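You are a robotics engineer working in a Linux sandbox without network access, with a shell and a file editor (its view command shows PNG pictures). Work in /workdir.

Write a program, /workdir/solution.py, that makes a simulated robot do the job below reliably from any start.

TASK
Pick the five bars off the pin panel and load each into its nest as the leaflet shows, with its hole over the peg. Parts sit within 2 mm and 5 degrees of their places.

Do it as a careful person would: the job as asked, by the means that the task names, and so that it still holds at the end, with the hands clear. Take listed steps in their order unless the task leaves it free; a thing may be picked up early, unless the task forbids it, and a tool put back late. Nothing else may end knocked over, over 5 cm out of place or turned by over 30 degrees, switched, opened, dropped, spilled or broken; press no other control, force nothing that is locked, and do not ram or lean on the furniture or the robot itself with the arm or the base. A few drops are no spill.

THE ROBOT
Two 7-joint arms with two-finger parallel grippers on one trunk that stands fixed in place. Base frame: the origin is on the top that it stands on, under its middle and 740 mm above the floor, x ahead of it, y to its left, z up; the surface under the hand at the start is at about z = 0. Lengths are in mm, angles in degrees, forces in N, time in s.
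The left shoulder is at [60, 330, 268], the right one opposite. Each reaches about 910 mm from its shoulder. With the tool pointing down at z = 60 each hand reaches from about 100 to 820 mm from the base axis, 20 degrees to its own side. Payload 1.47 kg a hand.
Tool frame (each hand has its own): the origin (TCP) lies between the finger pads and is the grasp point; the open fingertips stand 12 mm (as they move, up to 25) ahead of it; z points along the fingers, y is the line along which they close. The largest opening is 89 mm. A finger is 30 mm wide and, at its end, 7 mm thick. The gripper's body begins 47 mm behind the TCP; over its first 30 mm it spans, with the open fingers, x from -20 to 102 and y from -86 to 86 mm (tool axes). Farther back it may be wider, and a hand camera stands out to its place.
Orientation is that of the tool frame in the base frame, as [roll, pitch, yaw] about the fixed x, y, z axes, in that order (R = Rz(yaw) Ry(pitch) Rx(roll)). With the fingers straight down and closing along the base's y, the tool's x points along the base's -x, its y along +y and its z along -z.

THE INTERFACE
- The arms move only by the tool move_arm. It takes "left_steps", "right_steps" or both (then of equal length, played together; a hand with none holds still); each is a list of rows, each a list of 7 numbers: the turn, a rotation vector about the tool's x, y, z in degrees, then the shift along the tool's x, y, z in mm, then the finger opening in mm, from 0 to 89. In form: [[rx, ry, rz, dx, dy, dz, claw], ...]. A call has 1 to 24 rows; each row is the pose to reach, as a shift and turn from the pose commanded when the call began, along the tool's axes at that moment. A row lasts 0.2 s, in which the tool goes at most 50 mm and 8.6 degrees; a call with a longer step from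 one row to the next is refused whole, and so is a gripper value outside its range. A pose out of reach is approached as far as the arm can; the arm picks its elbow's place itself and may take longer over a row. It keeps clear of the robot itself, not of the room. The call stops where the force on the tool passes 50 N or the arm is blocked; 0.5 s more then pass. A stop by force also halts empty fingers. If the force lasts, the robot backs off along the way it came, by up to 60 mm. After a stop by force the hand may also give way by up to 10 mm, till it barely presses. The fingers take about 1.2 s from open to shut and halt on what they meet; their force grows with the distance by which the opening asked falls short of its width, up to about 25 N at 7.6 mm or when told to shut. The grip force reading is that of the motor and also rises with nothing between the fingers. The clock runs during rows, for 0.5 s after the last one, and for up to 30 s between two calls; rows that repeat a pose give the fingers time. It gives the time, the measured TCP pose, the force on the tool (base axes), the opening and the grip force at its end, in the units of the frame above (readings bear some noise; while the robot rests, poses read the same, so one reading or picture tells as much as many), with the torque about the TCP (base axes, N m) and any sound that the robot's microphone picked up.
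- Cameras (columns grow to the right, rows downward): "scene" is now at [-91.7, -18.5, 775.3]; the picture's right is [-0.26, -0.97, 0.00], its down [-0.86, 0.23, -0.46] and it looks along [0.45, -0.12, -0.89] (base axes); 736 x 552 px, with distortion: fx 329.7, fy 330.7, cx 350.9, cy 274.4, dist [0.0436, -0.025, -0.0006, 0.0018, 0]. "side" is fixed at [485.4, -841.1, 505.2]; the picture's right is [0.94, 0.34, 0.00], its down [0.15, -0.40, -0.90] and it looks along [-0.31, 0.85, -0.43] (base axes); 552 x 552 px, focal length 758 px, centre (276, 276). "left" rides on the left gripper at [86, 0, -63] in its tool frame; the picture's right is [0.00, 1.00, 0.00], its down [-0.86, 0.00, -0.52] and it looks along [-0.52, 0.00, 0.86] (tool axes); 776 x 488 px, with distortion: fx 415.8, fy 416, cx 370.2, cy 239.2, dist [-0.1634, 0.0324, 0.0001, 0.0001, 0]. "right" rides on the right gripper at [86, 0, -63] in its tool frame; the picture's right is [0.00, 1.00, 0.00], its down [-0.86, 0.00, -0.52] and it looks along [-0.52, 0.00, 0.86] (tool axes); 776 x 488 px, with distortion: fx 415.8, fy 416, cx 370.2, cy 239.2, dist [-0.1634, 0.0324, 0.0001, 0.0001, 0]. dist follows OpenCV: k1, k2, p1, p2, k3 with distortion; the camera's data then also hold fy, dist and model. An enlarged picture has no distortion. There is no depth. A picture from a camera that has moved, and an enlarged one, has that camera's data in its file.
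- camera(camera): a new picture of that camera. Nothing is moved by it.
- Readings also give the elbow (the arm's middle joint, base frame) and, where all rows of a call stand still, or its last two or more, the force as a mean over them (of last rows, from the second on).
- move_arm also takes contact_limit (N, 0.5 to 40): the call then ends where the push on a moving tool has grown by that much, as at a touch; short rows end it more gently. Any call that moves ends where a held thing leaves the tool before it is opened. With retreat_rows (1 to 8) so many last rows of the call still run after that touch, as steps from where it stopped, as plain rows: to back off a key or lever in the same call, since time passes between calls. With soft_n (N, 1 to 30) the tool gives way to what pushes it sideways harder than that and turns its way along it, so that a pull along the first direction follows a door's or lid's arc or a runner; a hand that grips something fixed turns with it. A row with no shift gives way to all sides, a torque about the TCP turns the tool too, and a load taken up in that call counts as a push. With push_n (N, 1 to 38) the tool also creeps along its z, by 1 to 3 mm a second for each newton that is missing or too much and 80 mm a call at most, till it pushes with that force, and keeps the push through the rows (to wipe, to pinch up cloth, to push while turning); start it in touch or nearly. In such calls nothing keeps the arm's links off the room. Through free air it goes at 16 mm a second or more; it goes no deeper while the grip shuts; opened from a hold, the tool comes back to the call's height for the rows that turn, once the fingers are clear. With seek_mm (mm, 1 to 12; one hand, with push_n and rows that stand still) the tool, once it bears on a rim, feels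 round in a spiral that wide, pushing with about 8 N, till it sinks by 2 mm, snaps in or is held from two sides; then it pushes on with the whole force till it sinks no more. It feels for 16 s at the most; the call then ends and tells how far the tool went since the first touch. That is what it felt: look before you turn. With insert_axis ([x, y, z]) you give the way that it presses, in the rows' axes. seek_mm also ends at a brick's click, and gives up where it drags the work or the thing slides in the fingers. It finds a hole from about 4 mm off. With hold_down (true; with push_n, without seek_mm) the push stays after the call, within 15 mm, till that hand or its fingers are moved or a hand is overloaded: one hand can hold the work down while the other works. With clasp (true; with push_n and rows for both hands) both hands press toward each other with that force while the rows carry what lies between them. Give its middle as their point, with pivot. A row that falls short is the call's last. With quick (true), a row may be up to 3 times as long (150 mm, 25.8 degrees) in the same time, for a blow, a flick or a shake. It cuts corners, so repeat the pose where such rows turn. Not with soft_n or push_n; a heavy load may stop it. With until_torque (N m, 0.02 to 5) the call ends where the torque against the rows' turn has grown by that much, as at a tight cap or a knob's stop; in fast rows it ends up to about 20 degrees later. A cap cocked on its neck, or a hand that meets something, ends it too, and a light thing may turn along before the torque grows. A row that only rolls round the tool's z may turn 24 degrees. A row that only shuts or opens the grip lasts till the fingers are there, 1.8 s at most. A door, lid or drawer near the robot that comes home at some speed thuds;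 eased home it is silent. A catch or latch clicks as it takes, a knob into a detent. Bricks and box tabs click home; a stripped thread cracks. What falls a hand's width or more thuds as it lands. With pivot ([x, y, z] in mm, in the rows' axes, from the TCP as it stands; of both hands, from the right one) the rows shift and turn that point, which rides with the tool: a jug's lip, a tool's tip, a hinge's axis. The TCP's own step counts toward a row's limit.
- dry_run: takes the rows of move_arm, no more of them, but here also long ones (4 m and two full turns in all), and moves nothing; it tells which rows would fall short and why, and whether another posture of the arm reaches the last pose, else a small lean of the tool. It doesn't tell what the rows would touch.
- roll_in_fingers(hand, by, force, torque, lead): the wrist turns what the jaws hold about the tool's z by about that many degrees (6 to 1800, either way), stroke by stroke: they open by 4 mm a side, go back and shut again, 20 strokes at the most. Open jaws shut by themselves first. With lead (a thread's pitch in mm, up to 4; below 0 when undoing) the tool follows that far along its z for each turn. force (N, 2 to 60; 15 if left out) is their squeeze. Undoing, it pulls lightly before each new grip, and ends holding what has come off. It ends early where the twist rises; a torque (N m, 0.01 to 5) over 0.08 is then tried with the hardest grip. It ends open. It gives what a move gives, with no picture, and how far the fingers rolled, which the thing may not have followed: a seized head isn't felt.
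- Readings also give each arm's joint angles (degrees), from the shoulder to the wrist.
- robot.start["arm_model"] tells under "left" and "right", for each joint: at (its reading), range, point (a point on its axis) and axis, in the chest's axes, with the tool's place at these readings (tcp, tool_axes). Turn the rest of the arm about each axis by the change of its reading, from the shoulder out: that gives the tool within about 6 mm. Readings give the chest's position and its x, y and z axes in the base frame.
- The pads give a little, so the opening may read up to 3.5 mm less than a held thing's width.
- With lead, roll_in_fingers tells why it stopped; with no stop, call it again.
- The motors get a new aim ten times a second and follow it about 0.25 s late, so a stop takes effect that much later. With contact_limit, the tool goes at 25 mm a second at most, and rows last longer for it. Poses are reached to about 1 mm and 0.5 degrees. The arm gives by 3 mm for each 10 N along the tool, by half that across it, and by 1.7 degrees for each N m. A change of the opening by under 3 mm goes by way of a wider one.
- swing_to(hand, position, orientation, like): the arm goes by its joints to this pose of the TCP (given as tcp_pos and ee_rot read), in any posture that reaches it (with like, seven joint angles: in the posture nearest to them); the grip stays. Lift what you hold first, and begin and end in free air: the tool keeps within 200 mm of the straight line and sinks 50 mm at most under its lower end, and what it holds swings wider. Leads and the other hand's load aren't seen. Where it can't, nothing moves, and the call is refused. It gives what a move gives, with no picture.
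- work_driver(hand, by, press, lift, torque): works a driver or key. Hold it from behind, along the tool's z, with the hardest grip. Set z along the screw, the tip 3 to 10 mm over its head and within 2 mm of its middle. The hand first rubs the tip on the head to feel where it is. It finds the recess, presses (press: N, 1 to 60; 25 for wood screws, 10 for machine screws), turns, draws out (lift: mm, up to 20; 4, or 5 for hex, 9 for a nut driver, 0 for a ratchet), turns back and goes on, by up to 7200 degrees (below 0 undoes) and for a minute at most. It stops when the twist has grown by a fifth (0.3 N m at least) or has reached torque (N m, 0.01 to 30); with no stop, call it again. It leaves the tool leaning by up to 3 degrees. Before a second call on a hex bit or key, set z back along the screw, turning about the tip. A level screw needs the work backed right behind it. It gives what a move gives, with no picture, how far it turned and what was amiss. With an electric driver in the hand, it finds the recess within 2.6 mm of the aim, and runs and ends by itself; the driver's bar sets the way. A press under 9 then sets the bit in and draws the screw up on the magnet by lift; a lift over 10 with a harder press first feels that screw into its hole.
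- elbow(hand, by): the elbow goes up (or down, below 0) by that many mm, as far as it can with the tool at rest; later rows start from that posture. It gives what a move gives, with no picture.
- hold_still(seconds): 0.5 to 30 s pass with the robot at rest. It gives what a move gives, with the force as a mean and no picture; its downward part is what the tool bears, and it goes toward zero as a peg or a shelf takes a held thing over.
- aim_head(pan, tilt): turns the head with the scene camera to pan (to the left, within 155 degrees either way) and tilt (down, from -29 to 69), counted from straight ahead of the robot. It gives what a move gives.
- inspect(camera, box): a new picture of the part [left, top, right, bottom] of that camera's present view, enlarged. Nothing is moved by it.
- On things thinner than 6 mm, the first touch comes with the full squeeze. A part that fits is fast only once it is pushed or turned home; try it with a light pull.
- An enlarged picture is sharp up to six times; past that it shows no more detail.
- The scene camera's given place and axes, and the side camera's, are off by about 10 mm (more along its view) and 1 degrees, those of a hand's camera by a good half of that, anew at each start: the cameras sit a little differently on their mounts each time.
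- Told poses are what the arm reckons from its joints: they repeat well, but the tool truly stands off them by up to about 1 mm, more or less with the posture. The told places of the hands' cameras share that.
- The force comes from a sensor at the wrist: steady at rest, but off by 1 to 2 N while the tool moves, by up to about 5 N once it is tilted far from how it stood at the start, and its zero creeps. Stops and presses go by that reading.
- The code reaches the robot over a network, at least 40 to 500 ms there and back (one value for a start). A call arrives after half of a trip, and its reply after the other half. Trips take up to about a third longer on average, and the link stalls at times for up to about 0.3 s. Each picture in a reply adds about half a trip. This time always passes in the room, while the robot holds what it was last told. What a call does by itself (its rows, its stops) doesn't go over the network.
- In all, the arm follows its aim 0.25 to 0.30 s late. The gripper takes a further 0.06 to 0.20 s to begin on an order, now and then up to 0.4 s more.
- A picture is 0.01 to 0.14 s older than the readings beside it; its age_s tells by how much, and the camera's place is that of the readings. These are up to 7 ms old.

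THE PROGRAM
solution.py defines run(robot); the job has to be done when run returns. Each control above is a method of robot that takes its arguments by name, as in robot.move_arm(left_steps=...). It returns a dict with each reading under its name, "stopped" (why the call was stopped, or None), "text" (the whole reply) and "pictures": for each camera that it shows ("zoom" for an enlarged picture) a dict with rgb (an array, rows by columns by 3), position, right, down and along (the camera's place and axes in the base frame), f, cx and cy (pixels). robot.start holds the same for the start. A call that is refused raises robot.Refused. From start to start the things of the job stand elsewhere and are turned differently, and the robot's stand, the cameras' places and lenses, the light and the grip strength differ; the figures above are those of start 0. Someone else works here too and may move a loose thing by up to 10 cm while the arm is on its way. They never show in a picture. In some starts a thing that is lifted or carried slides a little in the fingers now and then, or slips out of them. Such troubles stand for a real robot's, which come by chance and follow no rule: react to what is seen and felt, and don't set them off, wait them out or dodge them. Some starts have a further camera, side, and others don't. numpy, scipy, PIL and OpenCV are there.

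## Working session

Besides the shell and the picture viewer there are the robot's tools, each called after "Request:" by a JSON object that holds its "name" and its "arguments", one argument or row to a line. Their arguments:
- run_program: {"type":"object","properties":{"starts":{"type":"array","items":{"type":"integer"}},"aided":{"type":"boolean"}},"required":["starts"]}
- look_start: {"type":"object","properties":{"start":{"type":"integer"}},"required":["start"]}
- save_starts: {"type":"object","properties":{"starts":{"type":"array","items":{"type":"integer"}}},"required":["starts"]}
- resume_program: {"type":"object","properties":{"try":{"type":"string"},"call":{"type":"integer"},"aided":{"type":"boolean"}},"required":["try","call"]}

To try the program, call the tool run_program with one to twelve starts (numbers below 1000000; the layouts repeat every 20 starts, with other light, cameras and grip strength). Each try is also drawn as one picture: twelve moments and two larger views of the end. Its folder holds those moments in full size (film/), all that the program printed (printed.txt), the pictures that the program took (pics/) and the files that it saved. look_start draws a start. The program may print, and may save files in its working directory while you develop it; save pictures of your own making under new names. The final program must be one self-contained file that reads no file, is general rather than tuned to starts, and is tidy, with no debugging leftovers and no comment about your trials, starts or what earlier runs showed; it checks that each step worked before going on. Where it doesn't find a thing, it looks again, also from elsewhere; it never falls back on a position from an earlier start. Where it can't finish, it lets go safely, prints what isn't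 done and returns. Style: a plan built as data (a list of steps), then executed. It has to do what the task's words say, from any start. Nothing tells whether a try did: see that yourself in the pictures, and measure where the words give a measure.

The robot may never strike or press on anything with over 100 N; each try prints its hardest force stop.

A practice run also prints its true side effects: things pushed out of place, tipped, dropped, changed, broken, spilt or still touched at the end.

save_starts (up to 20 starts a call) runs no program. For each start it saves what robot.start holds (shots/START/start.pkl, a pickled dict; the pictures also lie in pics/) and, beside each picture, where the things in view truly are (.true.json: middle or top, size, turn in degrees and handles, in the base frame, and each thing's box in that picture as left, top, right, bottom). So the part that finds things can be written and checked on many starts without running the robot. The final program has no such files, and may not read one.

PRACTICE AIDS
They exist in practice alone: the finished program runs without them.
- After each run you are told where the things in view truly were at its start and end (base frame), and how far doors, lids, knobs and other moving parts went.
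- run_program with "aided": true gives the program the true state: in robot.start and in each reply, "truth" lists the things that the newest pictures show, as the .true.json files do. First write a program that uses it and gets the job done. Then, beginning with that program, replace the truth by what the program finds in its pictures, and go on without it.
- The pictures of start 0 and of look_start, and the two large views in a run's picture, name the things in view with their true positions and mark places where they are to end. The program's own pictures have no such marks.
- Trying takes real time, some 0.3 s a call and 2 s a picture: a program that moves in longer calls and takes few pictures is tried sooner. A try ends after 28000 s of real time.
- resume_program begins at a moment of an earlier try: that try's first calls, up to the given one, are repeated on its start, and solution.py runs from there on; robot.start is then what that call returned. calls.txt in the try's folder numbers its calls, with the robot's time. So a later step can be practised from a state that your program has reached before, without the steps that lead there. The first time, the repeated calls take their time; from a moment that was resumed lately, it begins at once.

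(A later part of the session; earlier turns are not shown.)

View /workdir/dev/scene_8.png

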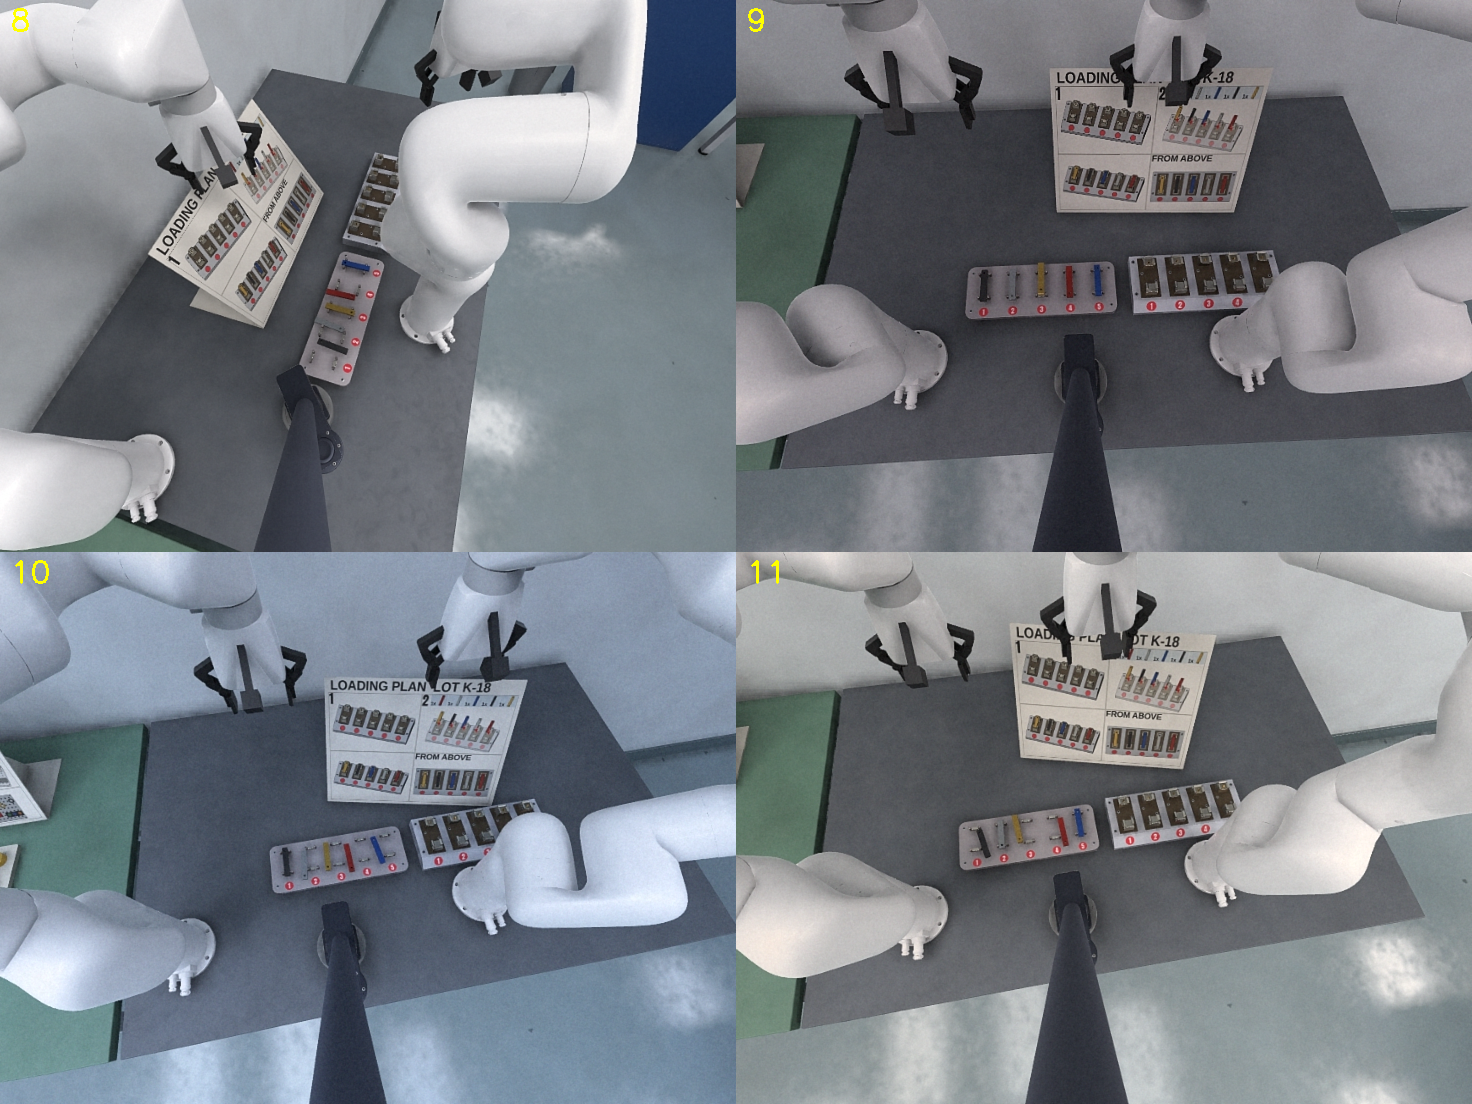

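View /workdir/dev/scene_12.png

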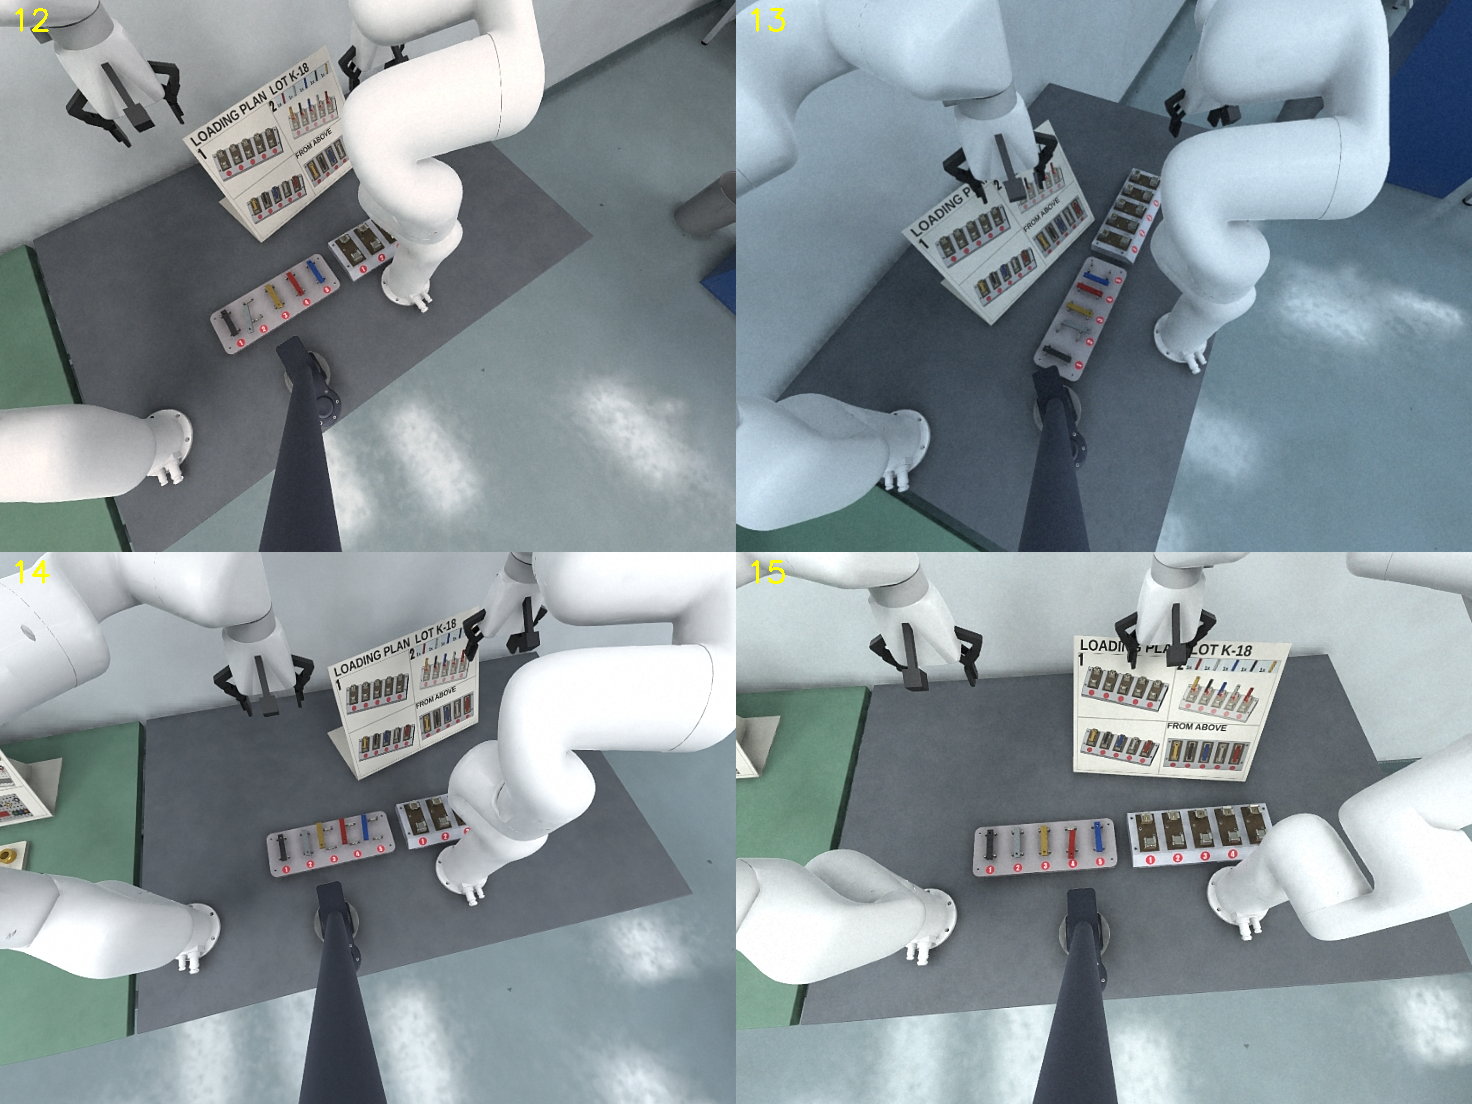

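View /workdir/dev/scene_16.png

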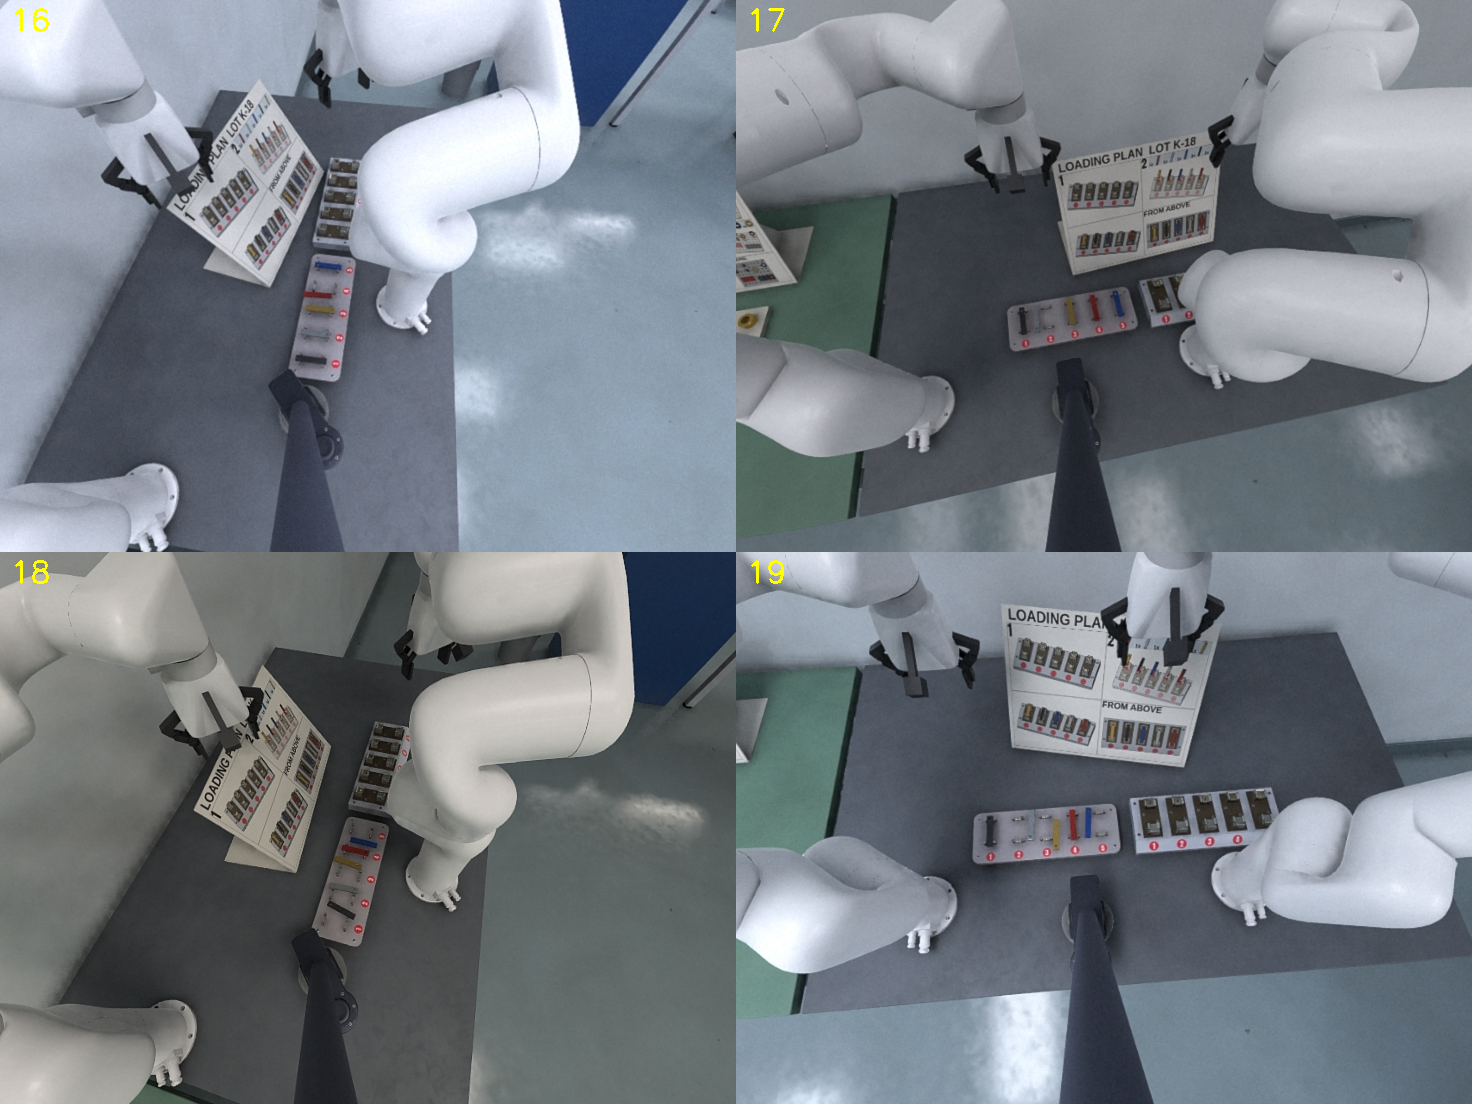

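```bash
cd /workdir; cat > dev/base.py <<'E'
import numpy as np, cv2, pickle, time
from scipy.spatial.transform import Rotation as Rot

def rot_of(rpy): return Rot.from_euler('xyz', rpy, degrees=True).as_matrix()
def down(yaw, lean=0.0):
    """fingers down; yaw = heading of camera's look; lean>0 tips the camera's look toward vertical"""
    return Rot.from_euler('z', yaw, degrees=True).as_matrix() @ np.diag([-1.,1,-1]) @ Rot.from_euler('y', lean, degrees=True).as_matrix()
class Arm:
    def __init__(s, robot, hand):
        s.r=robot; s.h=hand; s.take(robot.start); s.gap=s.last[hand+'_finger_gap']
    def take(s,o):
        s.last=o; s.p=np.array(o[s.h+'_tcp_pos'],float); s.R=rot_of(o[s.h+'_ee_rot']); return o
    def rows(s,p,R,gap,step=40,turn=7):
        d=s.R.T@(np.array(p,float)-s.p); rv=Rot.from_matrix(s.R.T@R).as_rotvec(degrees=True)
        n=max(1,int(np.ceil(max(np.linalg.norm(d)/step,np.linalg.norm(rv)/turn))))
        return [list(map(float,[*(rv*k/n),*(d*k/n),gap])) for k in range(1,n+1)]
    def go(s,p,R=None,gap=None,step=40,**kw):
        R=s.R if R is None else R
        if gap is not None: s.gap=gap
        while True:
            rows=s.rows(p,R,s.gap,step)
            o=s.take(s.r.move_arm(**{s.h+'_steps':rows[:24]},**kw))
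            if len(rows)<=24 or o['stopped']: break
        print('go',np.round(p,1),'->',s.p,o[s.h+'_ee_rot'],o['stopped'],o[s.h+'_wrist_force'],o[s.h+'_finger_gap'],o[s.h+'_joint angles'],list(o.get('pictures',{})))
        return o
    def dry(s,p,R):
        d=s.R.T@(np.array(p,float)-s.p); rv=Rot.from_matrix(s.R.T@R).as_rotvec(degrees=True)
        o=s.r.dry_run(**{s.h+'_steps':[list(map(float,[*rv,*d,s.gap]))]})
        return o
E
cat dev/base.py > solution.py; cat >> solution.py <<'E'
def run(robot):
    a=Arm(robot,'right')
    keep={}
    o=robot.inspect(camera='right',box=[130,130,370,290]); print(o['text'], o.keys())
    o=robot.inspect(camera='right',box=[120,240,360,400])
    o=robot.inspect(camera='right',box=[340,160,580,320])
    o=a.go([260,-145,300],down(0)); print(o['text'])
    print(a.dry([200,-250,150],down(0,25))['text'])
    a.go([230,-250,200],down(0,25))
    keep['n1']=robot.camera(camera='right')
    a.go([215,-250,110],down(0,0))
    keep['n2']=robot.camera(camera='right')
    o=robot.inspect(camera='right',box=[270,60,470,260])
    a.go([170,-250,110],down(0,25))
    keep['n3']=robot.camera(camera='right')
    o=robot.inspect(camera='right',box=[270,100,470,300])
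    a.go([230,-100,200],down(0,25))
    a.go([200,70,200],down(0,25))
    keep['p1']=robot.camera(camera='right')
    a.go([190,70,110],down(0,25))
    keep['p2']=robot.camera(camera='right')
    o=robot.inspect(camera='right',box=[270,100,570,300])
    pickle.dump(keep,open('keep.pkl','wb'))
E
```

```text
(no output)
```

Request:
{"name": "run_program", "arguments": {
  "starts": [0],
  "aided": true
}}

```text
start 0: the program ran to its end; ended at 17 s after 19 calls; force stops 0; side effects: none; picture: runs/002_start0/film.png
truly, at the start (base frame, mm): drilled brass bar middle [209.0, 98.0, 27.0], turned 87.0 degrees; drilled black bar middle [205.0, 195.0, 34.0], turned -90.0 degrees; drilled blue bar middle [205.0, -45.0, 34.0], turned -90.0 degrees; drilled steel bar middle [205.0, 135.0, 34.0], turned 90.0 degrees; drilled red bar middle [201.0, 37.0, 27.0], turned 90.0 degrees; leaflet middle [521.0, -167.0, 133.0], turned -96.0 degrees
truly, at the end (base frame, mm): drilled brass bar middle [209.0, 98.0, 27.0], turned 87.0 degrees; drilled black bar middle [205.0, 195.0, 34.0], turned -90.0 degrees; drilled blue bar middle [205.0, -45.0, 34.0], turned -90.0 degrees; drilled steel bar middle [205.0, 135.0, 34.0], turned 90.0 degrees; drilled red bar middle [201.0, 37.0, 27.0], turned 90.0 degrees; leaflet middle [521.0, -167.0, 133.0], turned -96.0 degrees
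2.85 times; it has an f, cx and cy of its own dict_keys(['stopped', 'text', '2.85 times; it has an f, cx and cy of its own', 'truth', 'pictures'])
go [ 260 -145  300] -> [ 259.3 -144.7  299.4] [180.0, 0.2, 180.0] None [-0.6, 0.7, -0.1] 89.0 [58.3, -42.5, -10.9, 140.2, -7.6, 81.7, -128.6] []
time: 2.5
left_tcp_pos: [349.9, 175.3, 364.8]
left_ee_rot: [179.9, 0.0, 179.9]
left_wrist_force: [0.1, 0.3, -0.3]
left_torque: [-0.05, 0.01, 0.0]
left_finger_gap: 89.0
left_grasp_force: 0.0
left_joint angles: [61.1, -31.8, -23.4, 120.8, -12.1, 89.0, -138.9]
left_elbow: [23.2, 438.9, 541.8]
right_tcp_pos: [259.3, -144.7, 299.4]
right_ee_rot: [180.0, 0.2, 180.0]
right_wrist_force: [-0.6, 0.7, -0.1]
right_torque: [-0.1, -0.1, 0.0]
right_finger_gap: 89.0
right_grasp_force: 0.1
right_joint angles: [58.3, -42.5, -10.9, 140.2, -7.6, 81.7, -128.6]
right_elbow: [-15.1, -470.9, 519.1]
right joints allow a turn about the tool's z of: [360.0, -120.0]
chest position: [-0.1, 0.2, 268.1]
chest axes: [[1.0, 0.0, 0.0], [0.0, 1.0, 0.0], [0.0, 0.0, 1.0]]
head pan, tilt: [-15.1, 62.5]
every row is in reach
go [ 230 -250  200] -> [ 229.4 -250.5  200.1] [179.6, -25.2, -179.7] None [-0.4, 0.6, -0.7] 89.0 [53.0, -41.8, -32.3, 151.4, -7.6, 87.9, -146.5] []
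go [ 215 -250  110] -> [ 216.2 -250.   110.7] [-179.5, -0.1, -180.0] None [-0.3, 0.4, 0.3] 89.0 [42.9, -65.8, -21.2, 180.0, -21.5, 66.2, -137.0] []
go [ 170 -250  110] -> [ 170.2 -250.3  110.1] [179.7, -24.7, -180.0] None [-0.6, -0.2, -0.4] 89.0 [49.6, -47.9, -32.6, 171.1, -11.3, 74.5, -143.8] []
go [ 230 -100  200] -> [ 230.1 -100.9  198.5] [-179.9, -25.0, -180.0] None [-0.3, 0.3, -0.4] 89.0 [70.2, -21.6, -27.3, 141.0, 8.1, 76.3, -137.1] []
go [200  70 200] -> [200.9  67.  200.9] [-179.7, -25.0, 180.0] None [-0.4, 0.9, -0.2] 89.0 [78.1, 2.1, -19.0, 119.6, 22.8, 73.5, -130.4] []
go [190  70 110] -> [189.   71.1 109.4] [179.9, -25.0, 179.8] None [-0.2, 0.5, -0.2] 89.0 [77.4, 9.7, -16.0, 126.6, 28.7, 60.0, -136.5] []
```

```bash
cd /workdir; ls -R runs/002_start0; cat runs/002_start0/calls.txt
```

```text
runs/002_start0:
calls.txt
film
film.png
keep.pkl
pics
printed.txt
solution.py

runs/002_start0/film:
00_0s.png
01_0s.png
02_6s.png
03_6s.png
04_6s.png
05_6s.png
06_12s.png
07_12s.png
08_12s.png
09_12s.png
10_17s.png
11_17s.png

runs/002_start0/pics:
000_left.json
000_left.png
000_right.json
000_right.png
000_scene.json
000_scene.png
000_side.json
000_side.png
001_zoom.json
001_zoom.png
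002_zoom.json
002_zoom.png
003_zoom.json
003_zoom.png
007_right.json
007_right.png
010_right.json
010_right.png
011_zoom.json
011_zoom.png
013_right.json
013_right.png
014_zoom.json
014_zoom.png
018_right.json
018_right.png
020_right.json
020_right.png
021_zoom.json
021_zoom.png
1 0.2 s inspect
2 0.6 s inspect
3 0.9 s inspect
4 2.5 s move_arm
5 2.7 s dry_run
6 4.3 s move_arm
7 4.5 s camera
8 6.2 s move_arm
9 6.5 s camera
10 6.8 s inspect
11 8.6 s move_arm
12 8.8 s camera
13 9.2 s inspect
14 11.9 s move_arm
15 13.7 s move_arm
16 13.9 s camera
17 16.2 s move_arm
18 16.4 s camera
19 16.8 s inspect
```

```bash
cd /workdir; cat > dev/mont.py <<'E'
import sys,cv2,numpy as np
out=sys.argv[1]; cols=int(sys.argv[2]); fs=sys.argv[3:]
ims=[cv2.imread(f) for f in fs]
import os
sc=float(os.environ.get('SC',1))
ims=[cv2.resize(i,None,fx=sc,fy=sc,interpolation=cv2.INTER_AREA if sc<1 else cv2.INTER_CUBIC) for i in ims]
H=max(i.shape[0] for i in ims); W=max(i.shape[1] for i in ims)
rows=(len(ims)+cols-1)//cols
m=np.zeros((rows*H,cols*W,3),np.uint8)
for k,(i,f) in enumerate(zip(ims,fs)):
    cv2.putText(i,'/'.join(f.split('/')[-3::2])[-28:],(4,14),0,0.45,(0,255,255),1)
    m[k//cols*H:k//cols*H+i.shape[0],k%cols*W:k%cols*W+i.shape[1]]=i
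cv2.imwrite(out,m); print(m.shape)
E
P=runs/002_start0/pics; python dev/mont.py dev/a.png 2 $P/001_zoom.png $P/002_zoom.png $P/003_zoom.png $P/007_right.png; python dev/mont.py dev/b.png 2 $P/010_right.png $P/011_zoom.png $P/013_right.png $P/014_zoom.png;  python dev/mont.py dev/c.png 2 $P/018_right.png $P/020_right.png $P/021_zoom.png; cat $P/011_zoom.json
```

```text
(976, 1552, 3)
(976, 1552, 3)
(976, 1552, 3)
{"position": [131.2, -250.0, 174.3], "right": [-0.0019, 1.0, -0.0077], "down": [0.8575, 0.0056, 0.5144], "along": [0.5145, -0.0057, -0.8575], "f": 975.1, "cx": 388.4, "cy": 438.1, "age_s": 0.025}
```

View /workdir/dev/a.png

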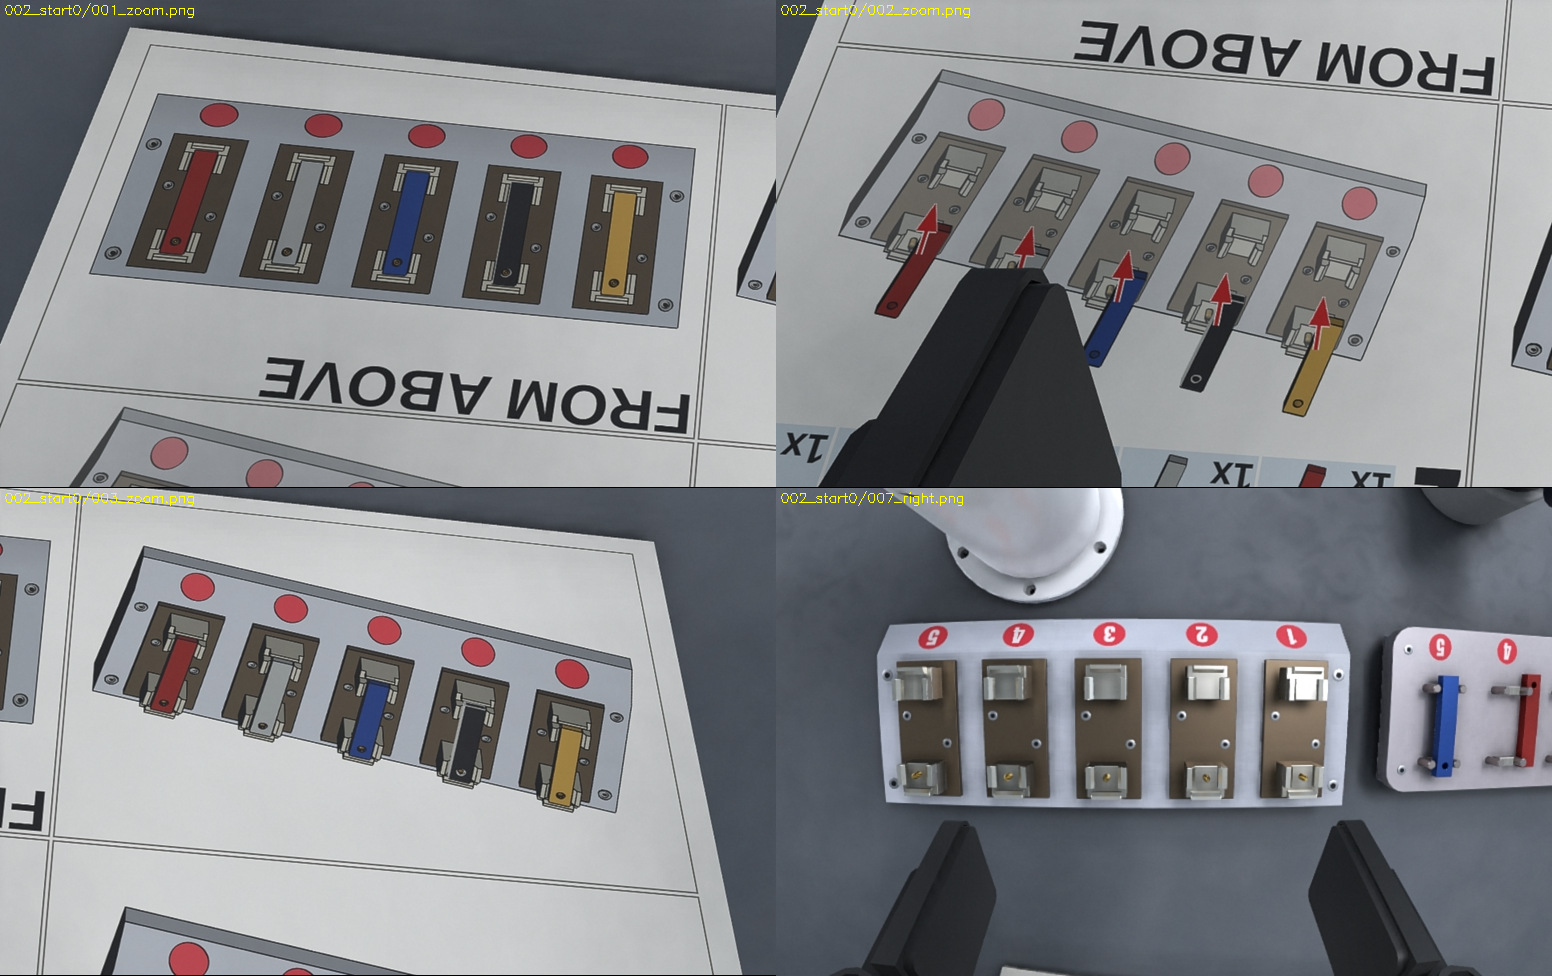

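View /workdir/dev/b.png

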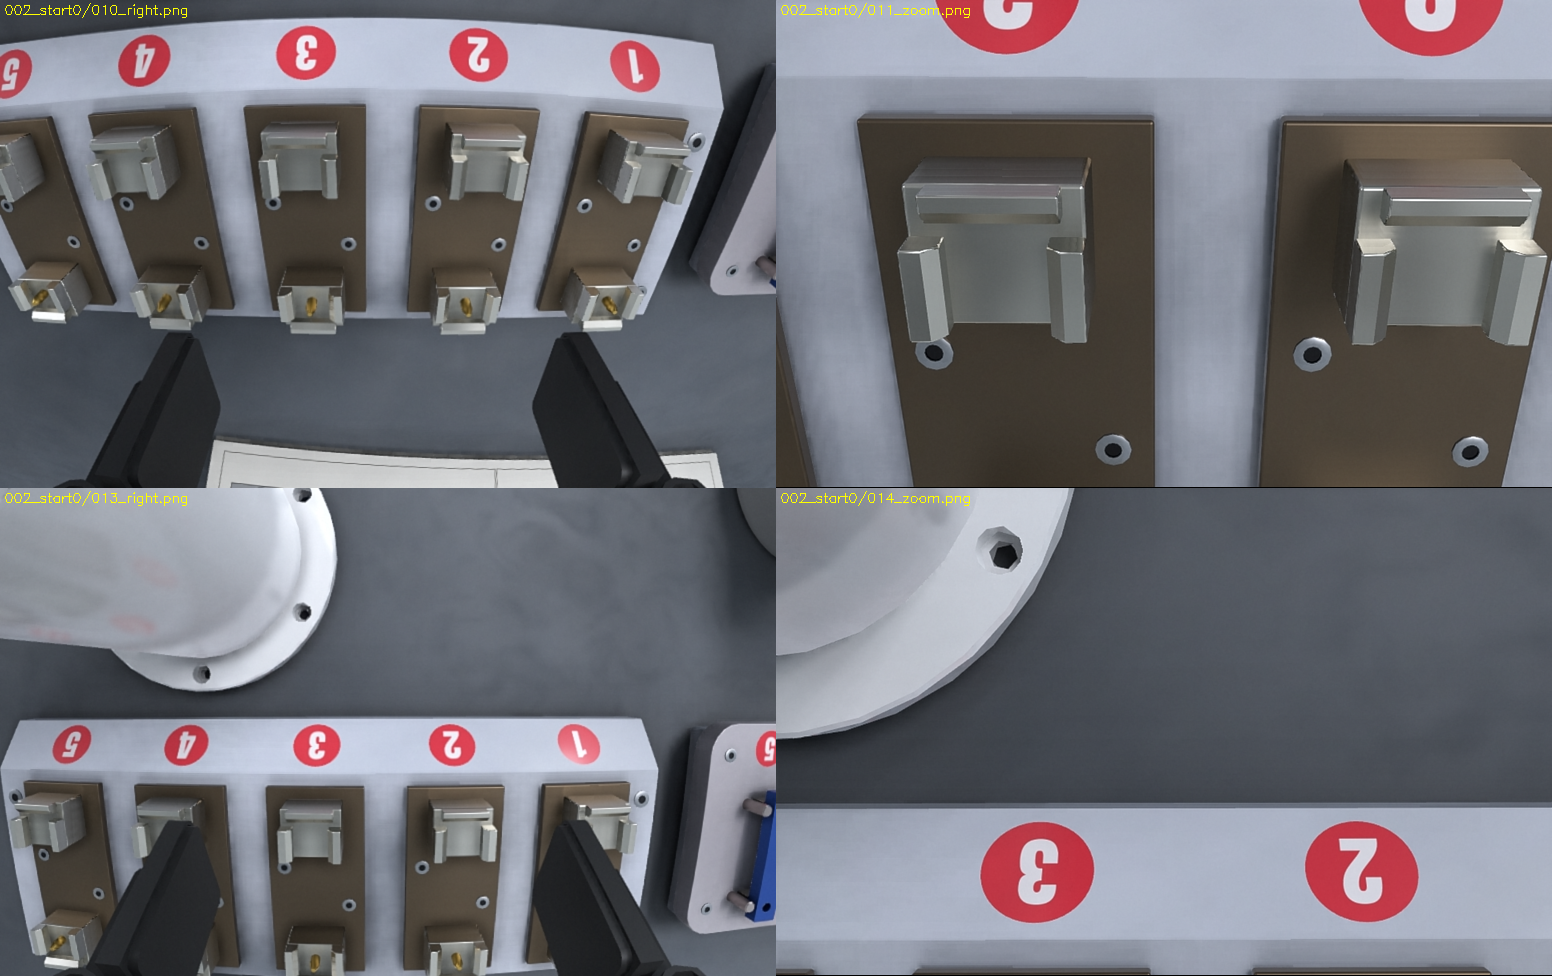

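View /workdir/dev/c.png

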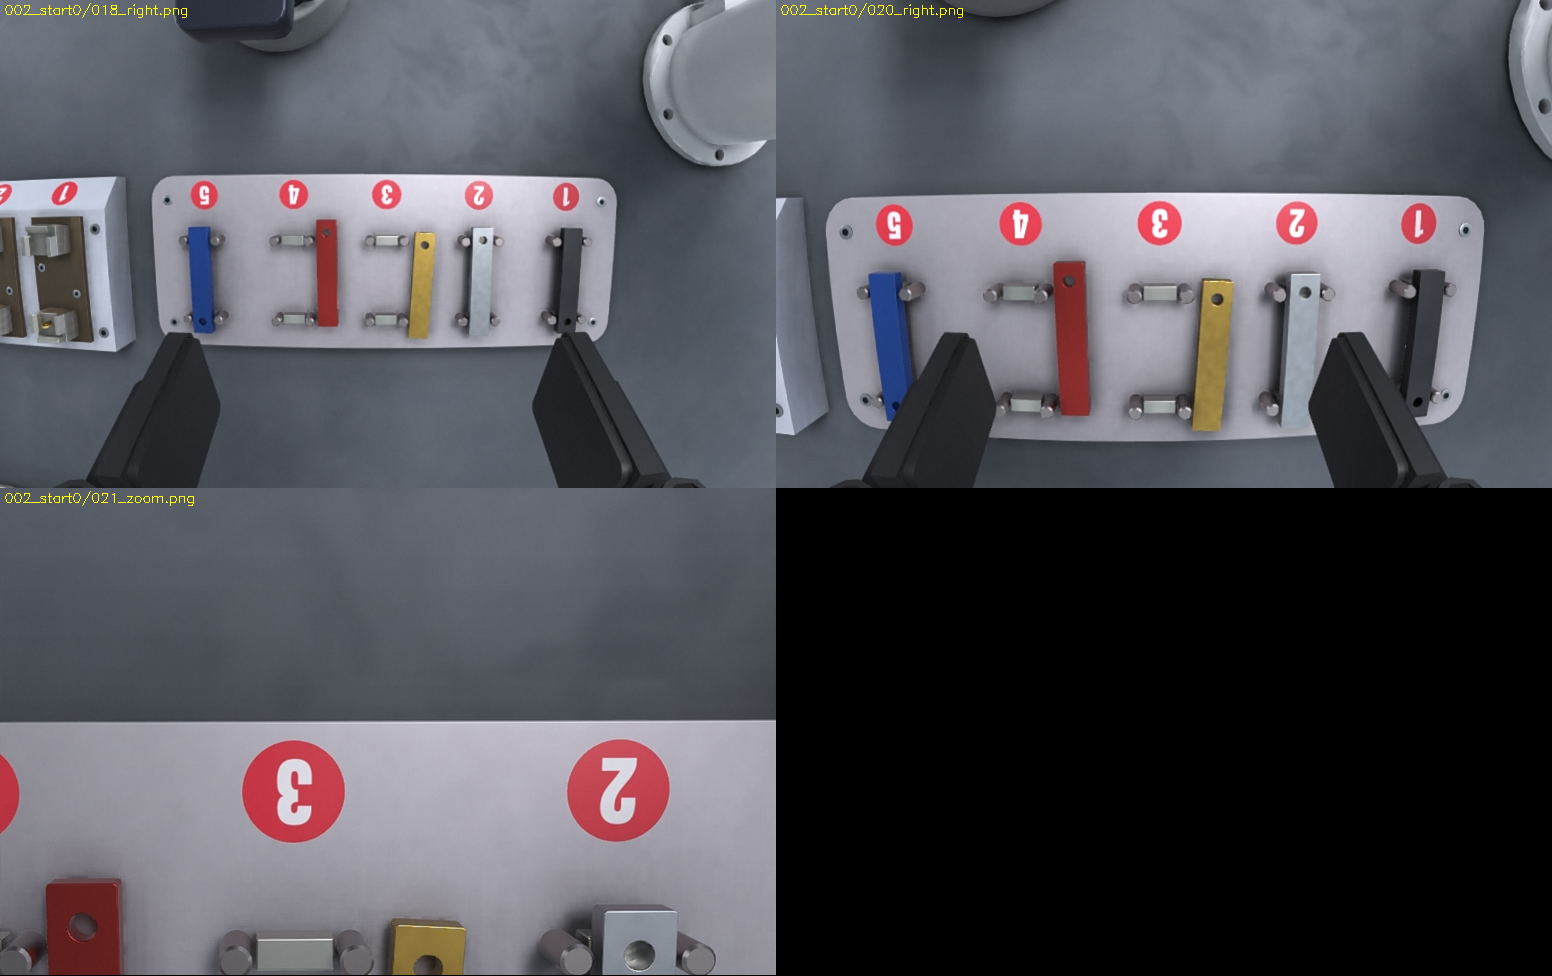

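```bash
cd /workdir; cat > dev/cam.py <<'E'
import numpy as np, cv2, json, pickle
def load(path):
    p=json.load(open(path.replace('.png','.json')))
    p['rgb']=cv2.imread(path)[...,::-1].copy(); return p
def KD(p):
    K=np.array([[p['f'],0,p['cx']],[0,p.get('fy',p['f']),p['cy']],[0,0,1.]])
    return K,np.array(p.get('dist',[0,0,0,0,0]),float)
def RC(p): return np.array([p['right'],p['down'],p['along']],float).T
def rays(p,uv):
    K,D=KD(p); n=cv2.undistortPoints(np.array(uv,float).reshape(-1,1,2),K,D).reshape(-1,2)
    return np.c_[n,np.ones(len(n))]@RC(p).T
def onz(p,uv,z):
    r=rays(p,uv); o=np.array(p['position'],float); return o+r*((z-o[2])/r[:,2])[:,None]
def proj(p,P):
    K,D=KD(p); c=(np.array(P,float).reshape(-1,3)-p['position'])@RC(p)
    return cv2.projectPoints(c,np.zeros(3),np.zeros(3),K,D)[0].reshape(-1,2)
def tri(obs):
    A=np.zeros((3,3));b=np.zeros(3)
    for p,uv in obs:
        r=rays(p,uv)[0]; r/=np.linalg.norm(r); M=np.eye(3)-np.outer(r,r); A+=M; b+=M@np.array(p['position'])
    return np.linalg.solve(A,b)
E
cd dev; python - <<'E'
from cam import *
P='../runs/002_start0/pics/'
a=load(P+'007_right.png');b=load(P+'010_right.png');c=load(P+'013_right.png')
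print('peg3',tri([(a,(331,288)),(b,(312,311)),(c,(315,476))]))
print('peg2',tri([(a,(431,290)),(b,(468,312)),(c,(458,476))]))
print('screw',tri([(a,(355,256)),(b,(348,244)),(c,(349,417))]))
print('disc3',tri([(a,(333,147)),(b,(305,52)),(c,(317,257))]))
print('disc1',tri([(a,(515,149)),(b,(635,66)),(c,(578,256))]))
print('disc5',tri([(a,(157,148)),(c,(72,256))]))
print(onz(a,[(146,288),(232,288),(331,288),(431,290),(526,289)],50))
E
```

```text
peg3 [ 233.5614124  -272.89193726   55.78988146]
peg2 [ 234.88807108 -214.02356586   54.80641416]
screw [ 217.68362232 -259.74106372   34.63826633]
disc3 [ 147.84535225 -274.31480862   19.4891125 ]
disc1 [ 147.76784654 -154.31766759   22.75843579]
disc5 [ 147.20324067 -392.79595138   24.7667221 ]
[[ 236.62078333 -391.33456773   50.        ]
 [ 235.51434892 -334.39421253   50.        ]
 [ 234.87267292 -273.5503404    50.        ]
 [ 236.03861489 -213.35364577   50.        ]
 [ 235.91788462 -154.10571734   50.        ]]
```

```bash
cd /workdir; cat dev/base.py > solution.py; cat >> solution.py <<'E'
def run(robot):
    a=Arm(robot,'right'); l=Arm(robot,'left')
    a.go([300,-200,250],down(0),gap=20)
    def test(arm,p,yaw,lean):
        rows=[]
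        for P,R in ((np.array([p[0],p[1],200.]),down(yaw,lean)),(np.array(p,float),down(yaw,lean))):
            d=arm.R.T@(P-arm.p); rv=Rot.from_matrix(arm.R.T@R).as_rotvec(degrees=True)
            rows.append(list(map(float,[*rv,*d,20])))
        try: t=robot.dry_run(**{arm.h+'_steps':rows})['text']
        except robot.Refused as e: t='REF '+str(e)
        print(arm.h,p,yaw,lean,t.replace('\n',' | '))
    for y in (-155,-215,-255,-275,-315,-335,-375,-395,-435,-495):
        for yaw,lean in ((0,0),(0,15),(179,0),(-179,0)):
            test(a,[205,y,68],yaw,lean)
    for y in (195,135,75,15,-45,-145):
        for yaw,lean in ((0,0),(179,0),(-179,0)):
            test(a,[205,y,48],yaw,lean)
    for x,y in ((67,-81),(78,-71),(120,-113),(163,-156),(205,-198),(247,-240),(325,-318),(495,-488)):
        for yaw,lean in ((45,0),(-135,0)):
            test(a,[x,y,48],yaw,lean)
E
```

```text
(no output)
```

Request:
{"name": "run_program", "arguments": {
  "starts": [0]
}}

```text
start 0: the program ran to its end; ended at 20 s after 75 calls; force stops 0; side effects: none; picture: runs/003_start0/film.png
truly, at the start (base frame, mm): drilled brass bar middle [209.0, 98.0, 27.0], turned 87.0 degrees; drilled black bar middle [205.0, 195.0, 34.0], turned -90.0 degrees; drilled blue bar middle [205.0, -45.0, 34.0], turned -90.0 degrees; drilled steel bar middle [205.0, 135.0, 34.0], turned 90.0 degrees; drilled red bar middle [201.0, 37.0, 27.0], turned 90.0 degrees; leaflet middle [521.0, -167.0, 133.0], turned -96.0 degrees
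truly, at the end (base frame, mm): drilled brass bar middle [209.0, 98.0, 27.0], turned 87.0 degrees; drilled black bar middle [205.0, 195.0, 34.0], turned -90.0 degrees; drilled blue bar middle [205.0, -45.0, 34.0], turned -90.0 degrees; drilled steel bar middle [205.0, 135.0, 34.0], turned 90.0 degrees; drilled red bar middle [201.0, 37.0, 27.0], turned 90.0 degrees; leaflet middle [521.0, -167.0, 133.0], turned -96.0 degrees
other posture of the arm reaches the last pose)
right [205, 135, 48] 0 0 every row is in reach
right [205, 135, 48] 179 0 right hand would fall short: row 1, 2 (row 1: joint 1, 7 at its end (1 is at the shoulder); short by 121.0 mm and 62.0 degrees; another posture of the arm reaches the last pose)
right [205, 135, 48] -179 0 every row is in reach
right [205, 75, 48] 0 0 every row is in reach
right [205, 75, 48] 179 0 right hand would fall short: row 1, 2 (row 1: joint 1, 7 at its end (1 is at the shoulder); short by 97.0 mm and 59.0 degrees; another posture of the arm reaches the last pose)
right [205, 75, 48] -179 0 every row is in reach
right [205, 15, 48] 0 0 every row is in reach
right [205, 15, 48] 179 0 right hand would fall short: row 1, 2 (row 1: joint 1, 2, 7 at its end (1 is at the shoulder); short by 75.0 mm and 56.0 degrees; another posture of the arm reaches the last pose)
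right [205, 15, 48] -179 0 every row is in reach
right [205, -45, 48] 0 0 every row is in reach
right [205, -45, 48] 179 0 right hand would fall short: row 1, 2 (row 1: joint 2, 7 at its end (1 is at the shoulder); short by 58.0 mm and 55.0 degrees; another posture of the arm reaches the last pose)
right [205, -45, 48] -179 0 every row is in reach
right [205, -145, 48] 0 0 every row is in reach
right [205, -145, 48] 179 0 right hand would fall short: row 1, 2 (row 1: joint 2, 7 at its end (1 is at the shoulder); short by 39.0 mm and 60.0 degrees; another posture of the arm reaches the last pose)
right [205, -145, 48] -179 0 every row is in reach
right [67, -81, 48] 45 0 every row is in reach
right [67, -81, 48] -135 0 every row is in reach
right [78, -71, 48] 45 0 every row is in reach
right [78, -71, 48] -135 0 every row is in reach
right [120, -113, 48] 45 0 every row is in reach
right [120, -113, 48] -135 0 every row is in reach
right [163, -156, 48] 45 0 every row is in reach
right [163, -156, 48] -135 0 every row is in reach
right [205, -198, 48] 45 0 every row is in reach
right [205, -198, 48] -135 0 every row is in reach
right [247, -240, 48] 45 0 every row is in reach
right [247, -240, 48] -135 0 every row is in reach
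right [325, -318, 48] 45 0 every row is in reach
right [325, -318, 48] -135 0 every row is in reach
right [495, -488, 48] 45 0 right hand would fall short: row 1, 2 (row 1: joint 2, 7 at its end (1 is at the shoulder); short by 56.0 mm and 8.0 degrees; another posture of the arm reaches the last pose)
right [495, -488, 48] -135 0 every row is in reach
```

```bash
cd /workdir; head -46 runs/003_start0/printed.txt | sed 's/right hand would fall short/SHORT/; s/(1 is at the shoulder)//'
```

```text
go [ 300 -200  250] -> [ 299.5 -200.2  249.8] [180.0, -0.1, 180.0] None [0.2, 0.5, 0.2] 19.8 [53.2, -44.0, -19.5, 147.8, -13.9, 75.0, -137.4] []
right [205, -155, 68] 0 0 every row is in reach
right [205, -155, 68] 0 15 every row is in reach
right [205, -155, 68] 179 0 SHORT: row 1, 2 (row 1: joint 2, 7 at its end ; short by 38.0 mm and 60.0 degrees; another posture of the arm reaches the last pose)
right [205, -155, 68] -179 0 every row is in reach
right [205, -215, 68] 0 0 every row is in reach
right [205, -215, 68] 0 15 every row is in reach
right [205, -215, 68] 179 0 SHORT: row 1, 2 (row 1: joint 2, 7 at its end ; short by 40.0 mm and 68.0 degrees; another posture of the arm reaches the last pose)
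right [205, -215, 68] -179 0 every row is in reach
right [205, -255, 68] 0 0 every row is in reach
right [205, -255, 68] 0 15 every row is in reach
right [205, -255, 68] 179 0 SHORT: row 1, 2 (row 1: joint 2, 7 at its end ; short by 48.0 mm and 71.0 degrees; another posture of the arm reaches the last pose)
right [205, -255, 68] -179 0 every row is in reach
right [205, -275, 68] 0 0 SHORT: row 1, 2 (row 1: the arm would meet the robot's body; short by 8.0 mm and 0.0 degrees; no clear posture reaches the last pose from here; it does with the tool turned by [-15.0, 0.0, 0.0] degrees about the base axes)
right [205, -275, 68] 0 15 every row is in reach
right [205, -275, 68] 179 0 SHORT: row 1, 2 (row 1: joint 2, 7 at its end ; short by 54.0 mm and 74.0 degrees; another posture of the arm reaches the last pose)
right [205, -275, 68] -179 0 SHORT: row 2 (row 2: joint 2, 4 at its end ; short by 9.0 mm and 0.0 degrees; another posture of the arm reaches the last pose)
right [205, -315, 68] 0 0 SHORT: row 1, 2 (row 1: the arm would meet the robot's body; short by 37.0 mm and 0.0 degrees; no clear posture reaches the last pose from here; it does with the tool turned by [-21.0, 21.0, 0.0] degrees about the base axes)
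right [205, -315, 68] 0 15 SHORT: row 1, 2 (row 1: the arm would meet the robot's body; short by 9.0 mm and 1.0 degrees; no clear posture reaches the last pose from here; it does with the tool turned by [-14.0, 0.0, 4.0] degrees about the base axes)
right [205, -315, 68] 179 0 SHORT: row 1, 2 (row 1: joint 2, 7 at its end ; short by 70.0 mm and 78.0 degrees; another posture of the arm reaches the last pose)
right [205, -315, 68] -179 0 SHORT: row 2 (row 2: joint 2, 4 at its end ; short by 23.0 mm and 0.0 degrees; another posture of the arm reaches the last pose)
right [205, -335, 68] 0 0 SHORT: row 1, 2 (row 1: the arm would meet the robot's body; short by 48.0 mm and 0.0 degrees; no clear posture reaches the last pose from here; it does with the tool turned by [-21.0, 21.0, 0.0] degrees about the base axes)
right [205, -335, 68] 0 15 SHORT: row 2 (row 2: the arm would meet the robot's body; short by 132.0 mm and 0.0 degrees; no clear posture reaches the last pose from here; it does with the tool turned by [-10.0, 11.0, 3.0] degrees about the base axes)
right [205, -335, 68] 179 0 SHORT: row 1, 2 (row 1: joint 2, 7 at its end ; short by 79.0 mm and 82.0 degrees; another posture of the arm reaches the last pose)
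right [205, -335, 68] -179 0 SHORT: row 2 (row 2: joint 2, 4 at its end ; short by 23.0 mm and 0.0 degrees; another posture of the arm reaches the last pose)
right [205, -375, 68] 0 0 SHORT: row 1, 2 (row 1: the arm would meet the robot's body; short by 67.0 mm and 0.0 degrees; no clear posture reaches the last pose from here; it does with the tool turned by [0.0, 15.0, 0.0] degrees about the base axes)
right [205, -375, 68] 0 15 SHORT: row 2 (row 2: the arm would meet the robot's body; short by 109.0 mm and 0.0 degrees; another posture of the arm reaches the last pose)
right [205, -375, 68] 179 0 SHORT: row 1, 2 (row 1: joint 2, 7 at its end ; short by 99.0 mm and 86.0 degrees; another posture of the arm reaches the last pose)
right [205, -375, 68] -179 0 SHORT: row 2 (row 2: joint 2, 4 at its end ; short by 12.0 mm and 0.0 degrees; another posture of the arm reaches the last pose)
right [205, -395, 68] 0 0 SHORT: row 1, 2 (row 1: the arm would meet the robot's body; short by 72.0 mm and 0.0 degrees; no clear posture reaches the last pose from here; it does with the tool turned by [0.0, 15.0, 0.0] degrees about the base axes)
right [205, -395, 68] 0 15 every row is in reach
right [205, -395, 68] 179 0 SHORT: row 1, 2 (row 1: joint 2, 7 at its end ; short by 110.0 mm and 88.0 degrees; another posture of the arm reaches the last pose)
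right [205, -395, 68] -179 0 every row is in reach
right [205, -435, 68] 0 0 every row is in reach
right [205, -435, 68] 0 15 every row is in reach
right [205, -435, 68] 179 0 SHORT: row 1, 2 (row 1: joint 2, 7 at its end ; short by 134.0 mm and 92.0 degrees; another posture of the arm reaches the last pose)
right [205, -435, 68] -179 0 every row is in reach
right [205, -495, 68] 0 0 every row is in reach
right [205, -495, 68] 0 15 every row is in reach
right [205, -495, 68] 179 0 SHORT: row 1, 2 (row 1: joint 2, 7 at its end ; short by 172.0 mm and 98.0 degrees; another posture of the arm reaches the last pose)
right [205, -495, 68] -179 0 every row is in reach
right [205, 195, 48] 0 0 SHORT: row 1, 2 (row 1: the arm would meet the other arm; short by 70.0 mm and 0.0 degrees; another posture of the arm reaches the last pose)
right [205, 195, 48] 179 0 SHORT: row 1, 2 (row 1: joint 1, 7 at its end ; short by 147.0 mm and 65.0 degrees; another posture of the arm reaches the last pose)
right [205, 195, 48] -179 0 SHORT: row 1, 2 (row 1: the arm would meet the other arm; short by 68.0 mm and 30.0 degrees; another posture of the arm reaches the last pose)
right [205, 135, 48] 0 0 every row is in reach
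right [205, 135, 48] 179 0 SHORT: row 1, 2 (row 1: joint 1, 7 at its end ; short by 121.0 mm and 62.0 degrees; another posture of the arm reaches the last pose)
```

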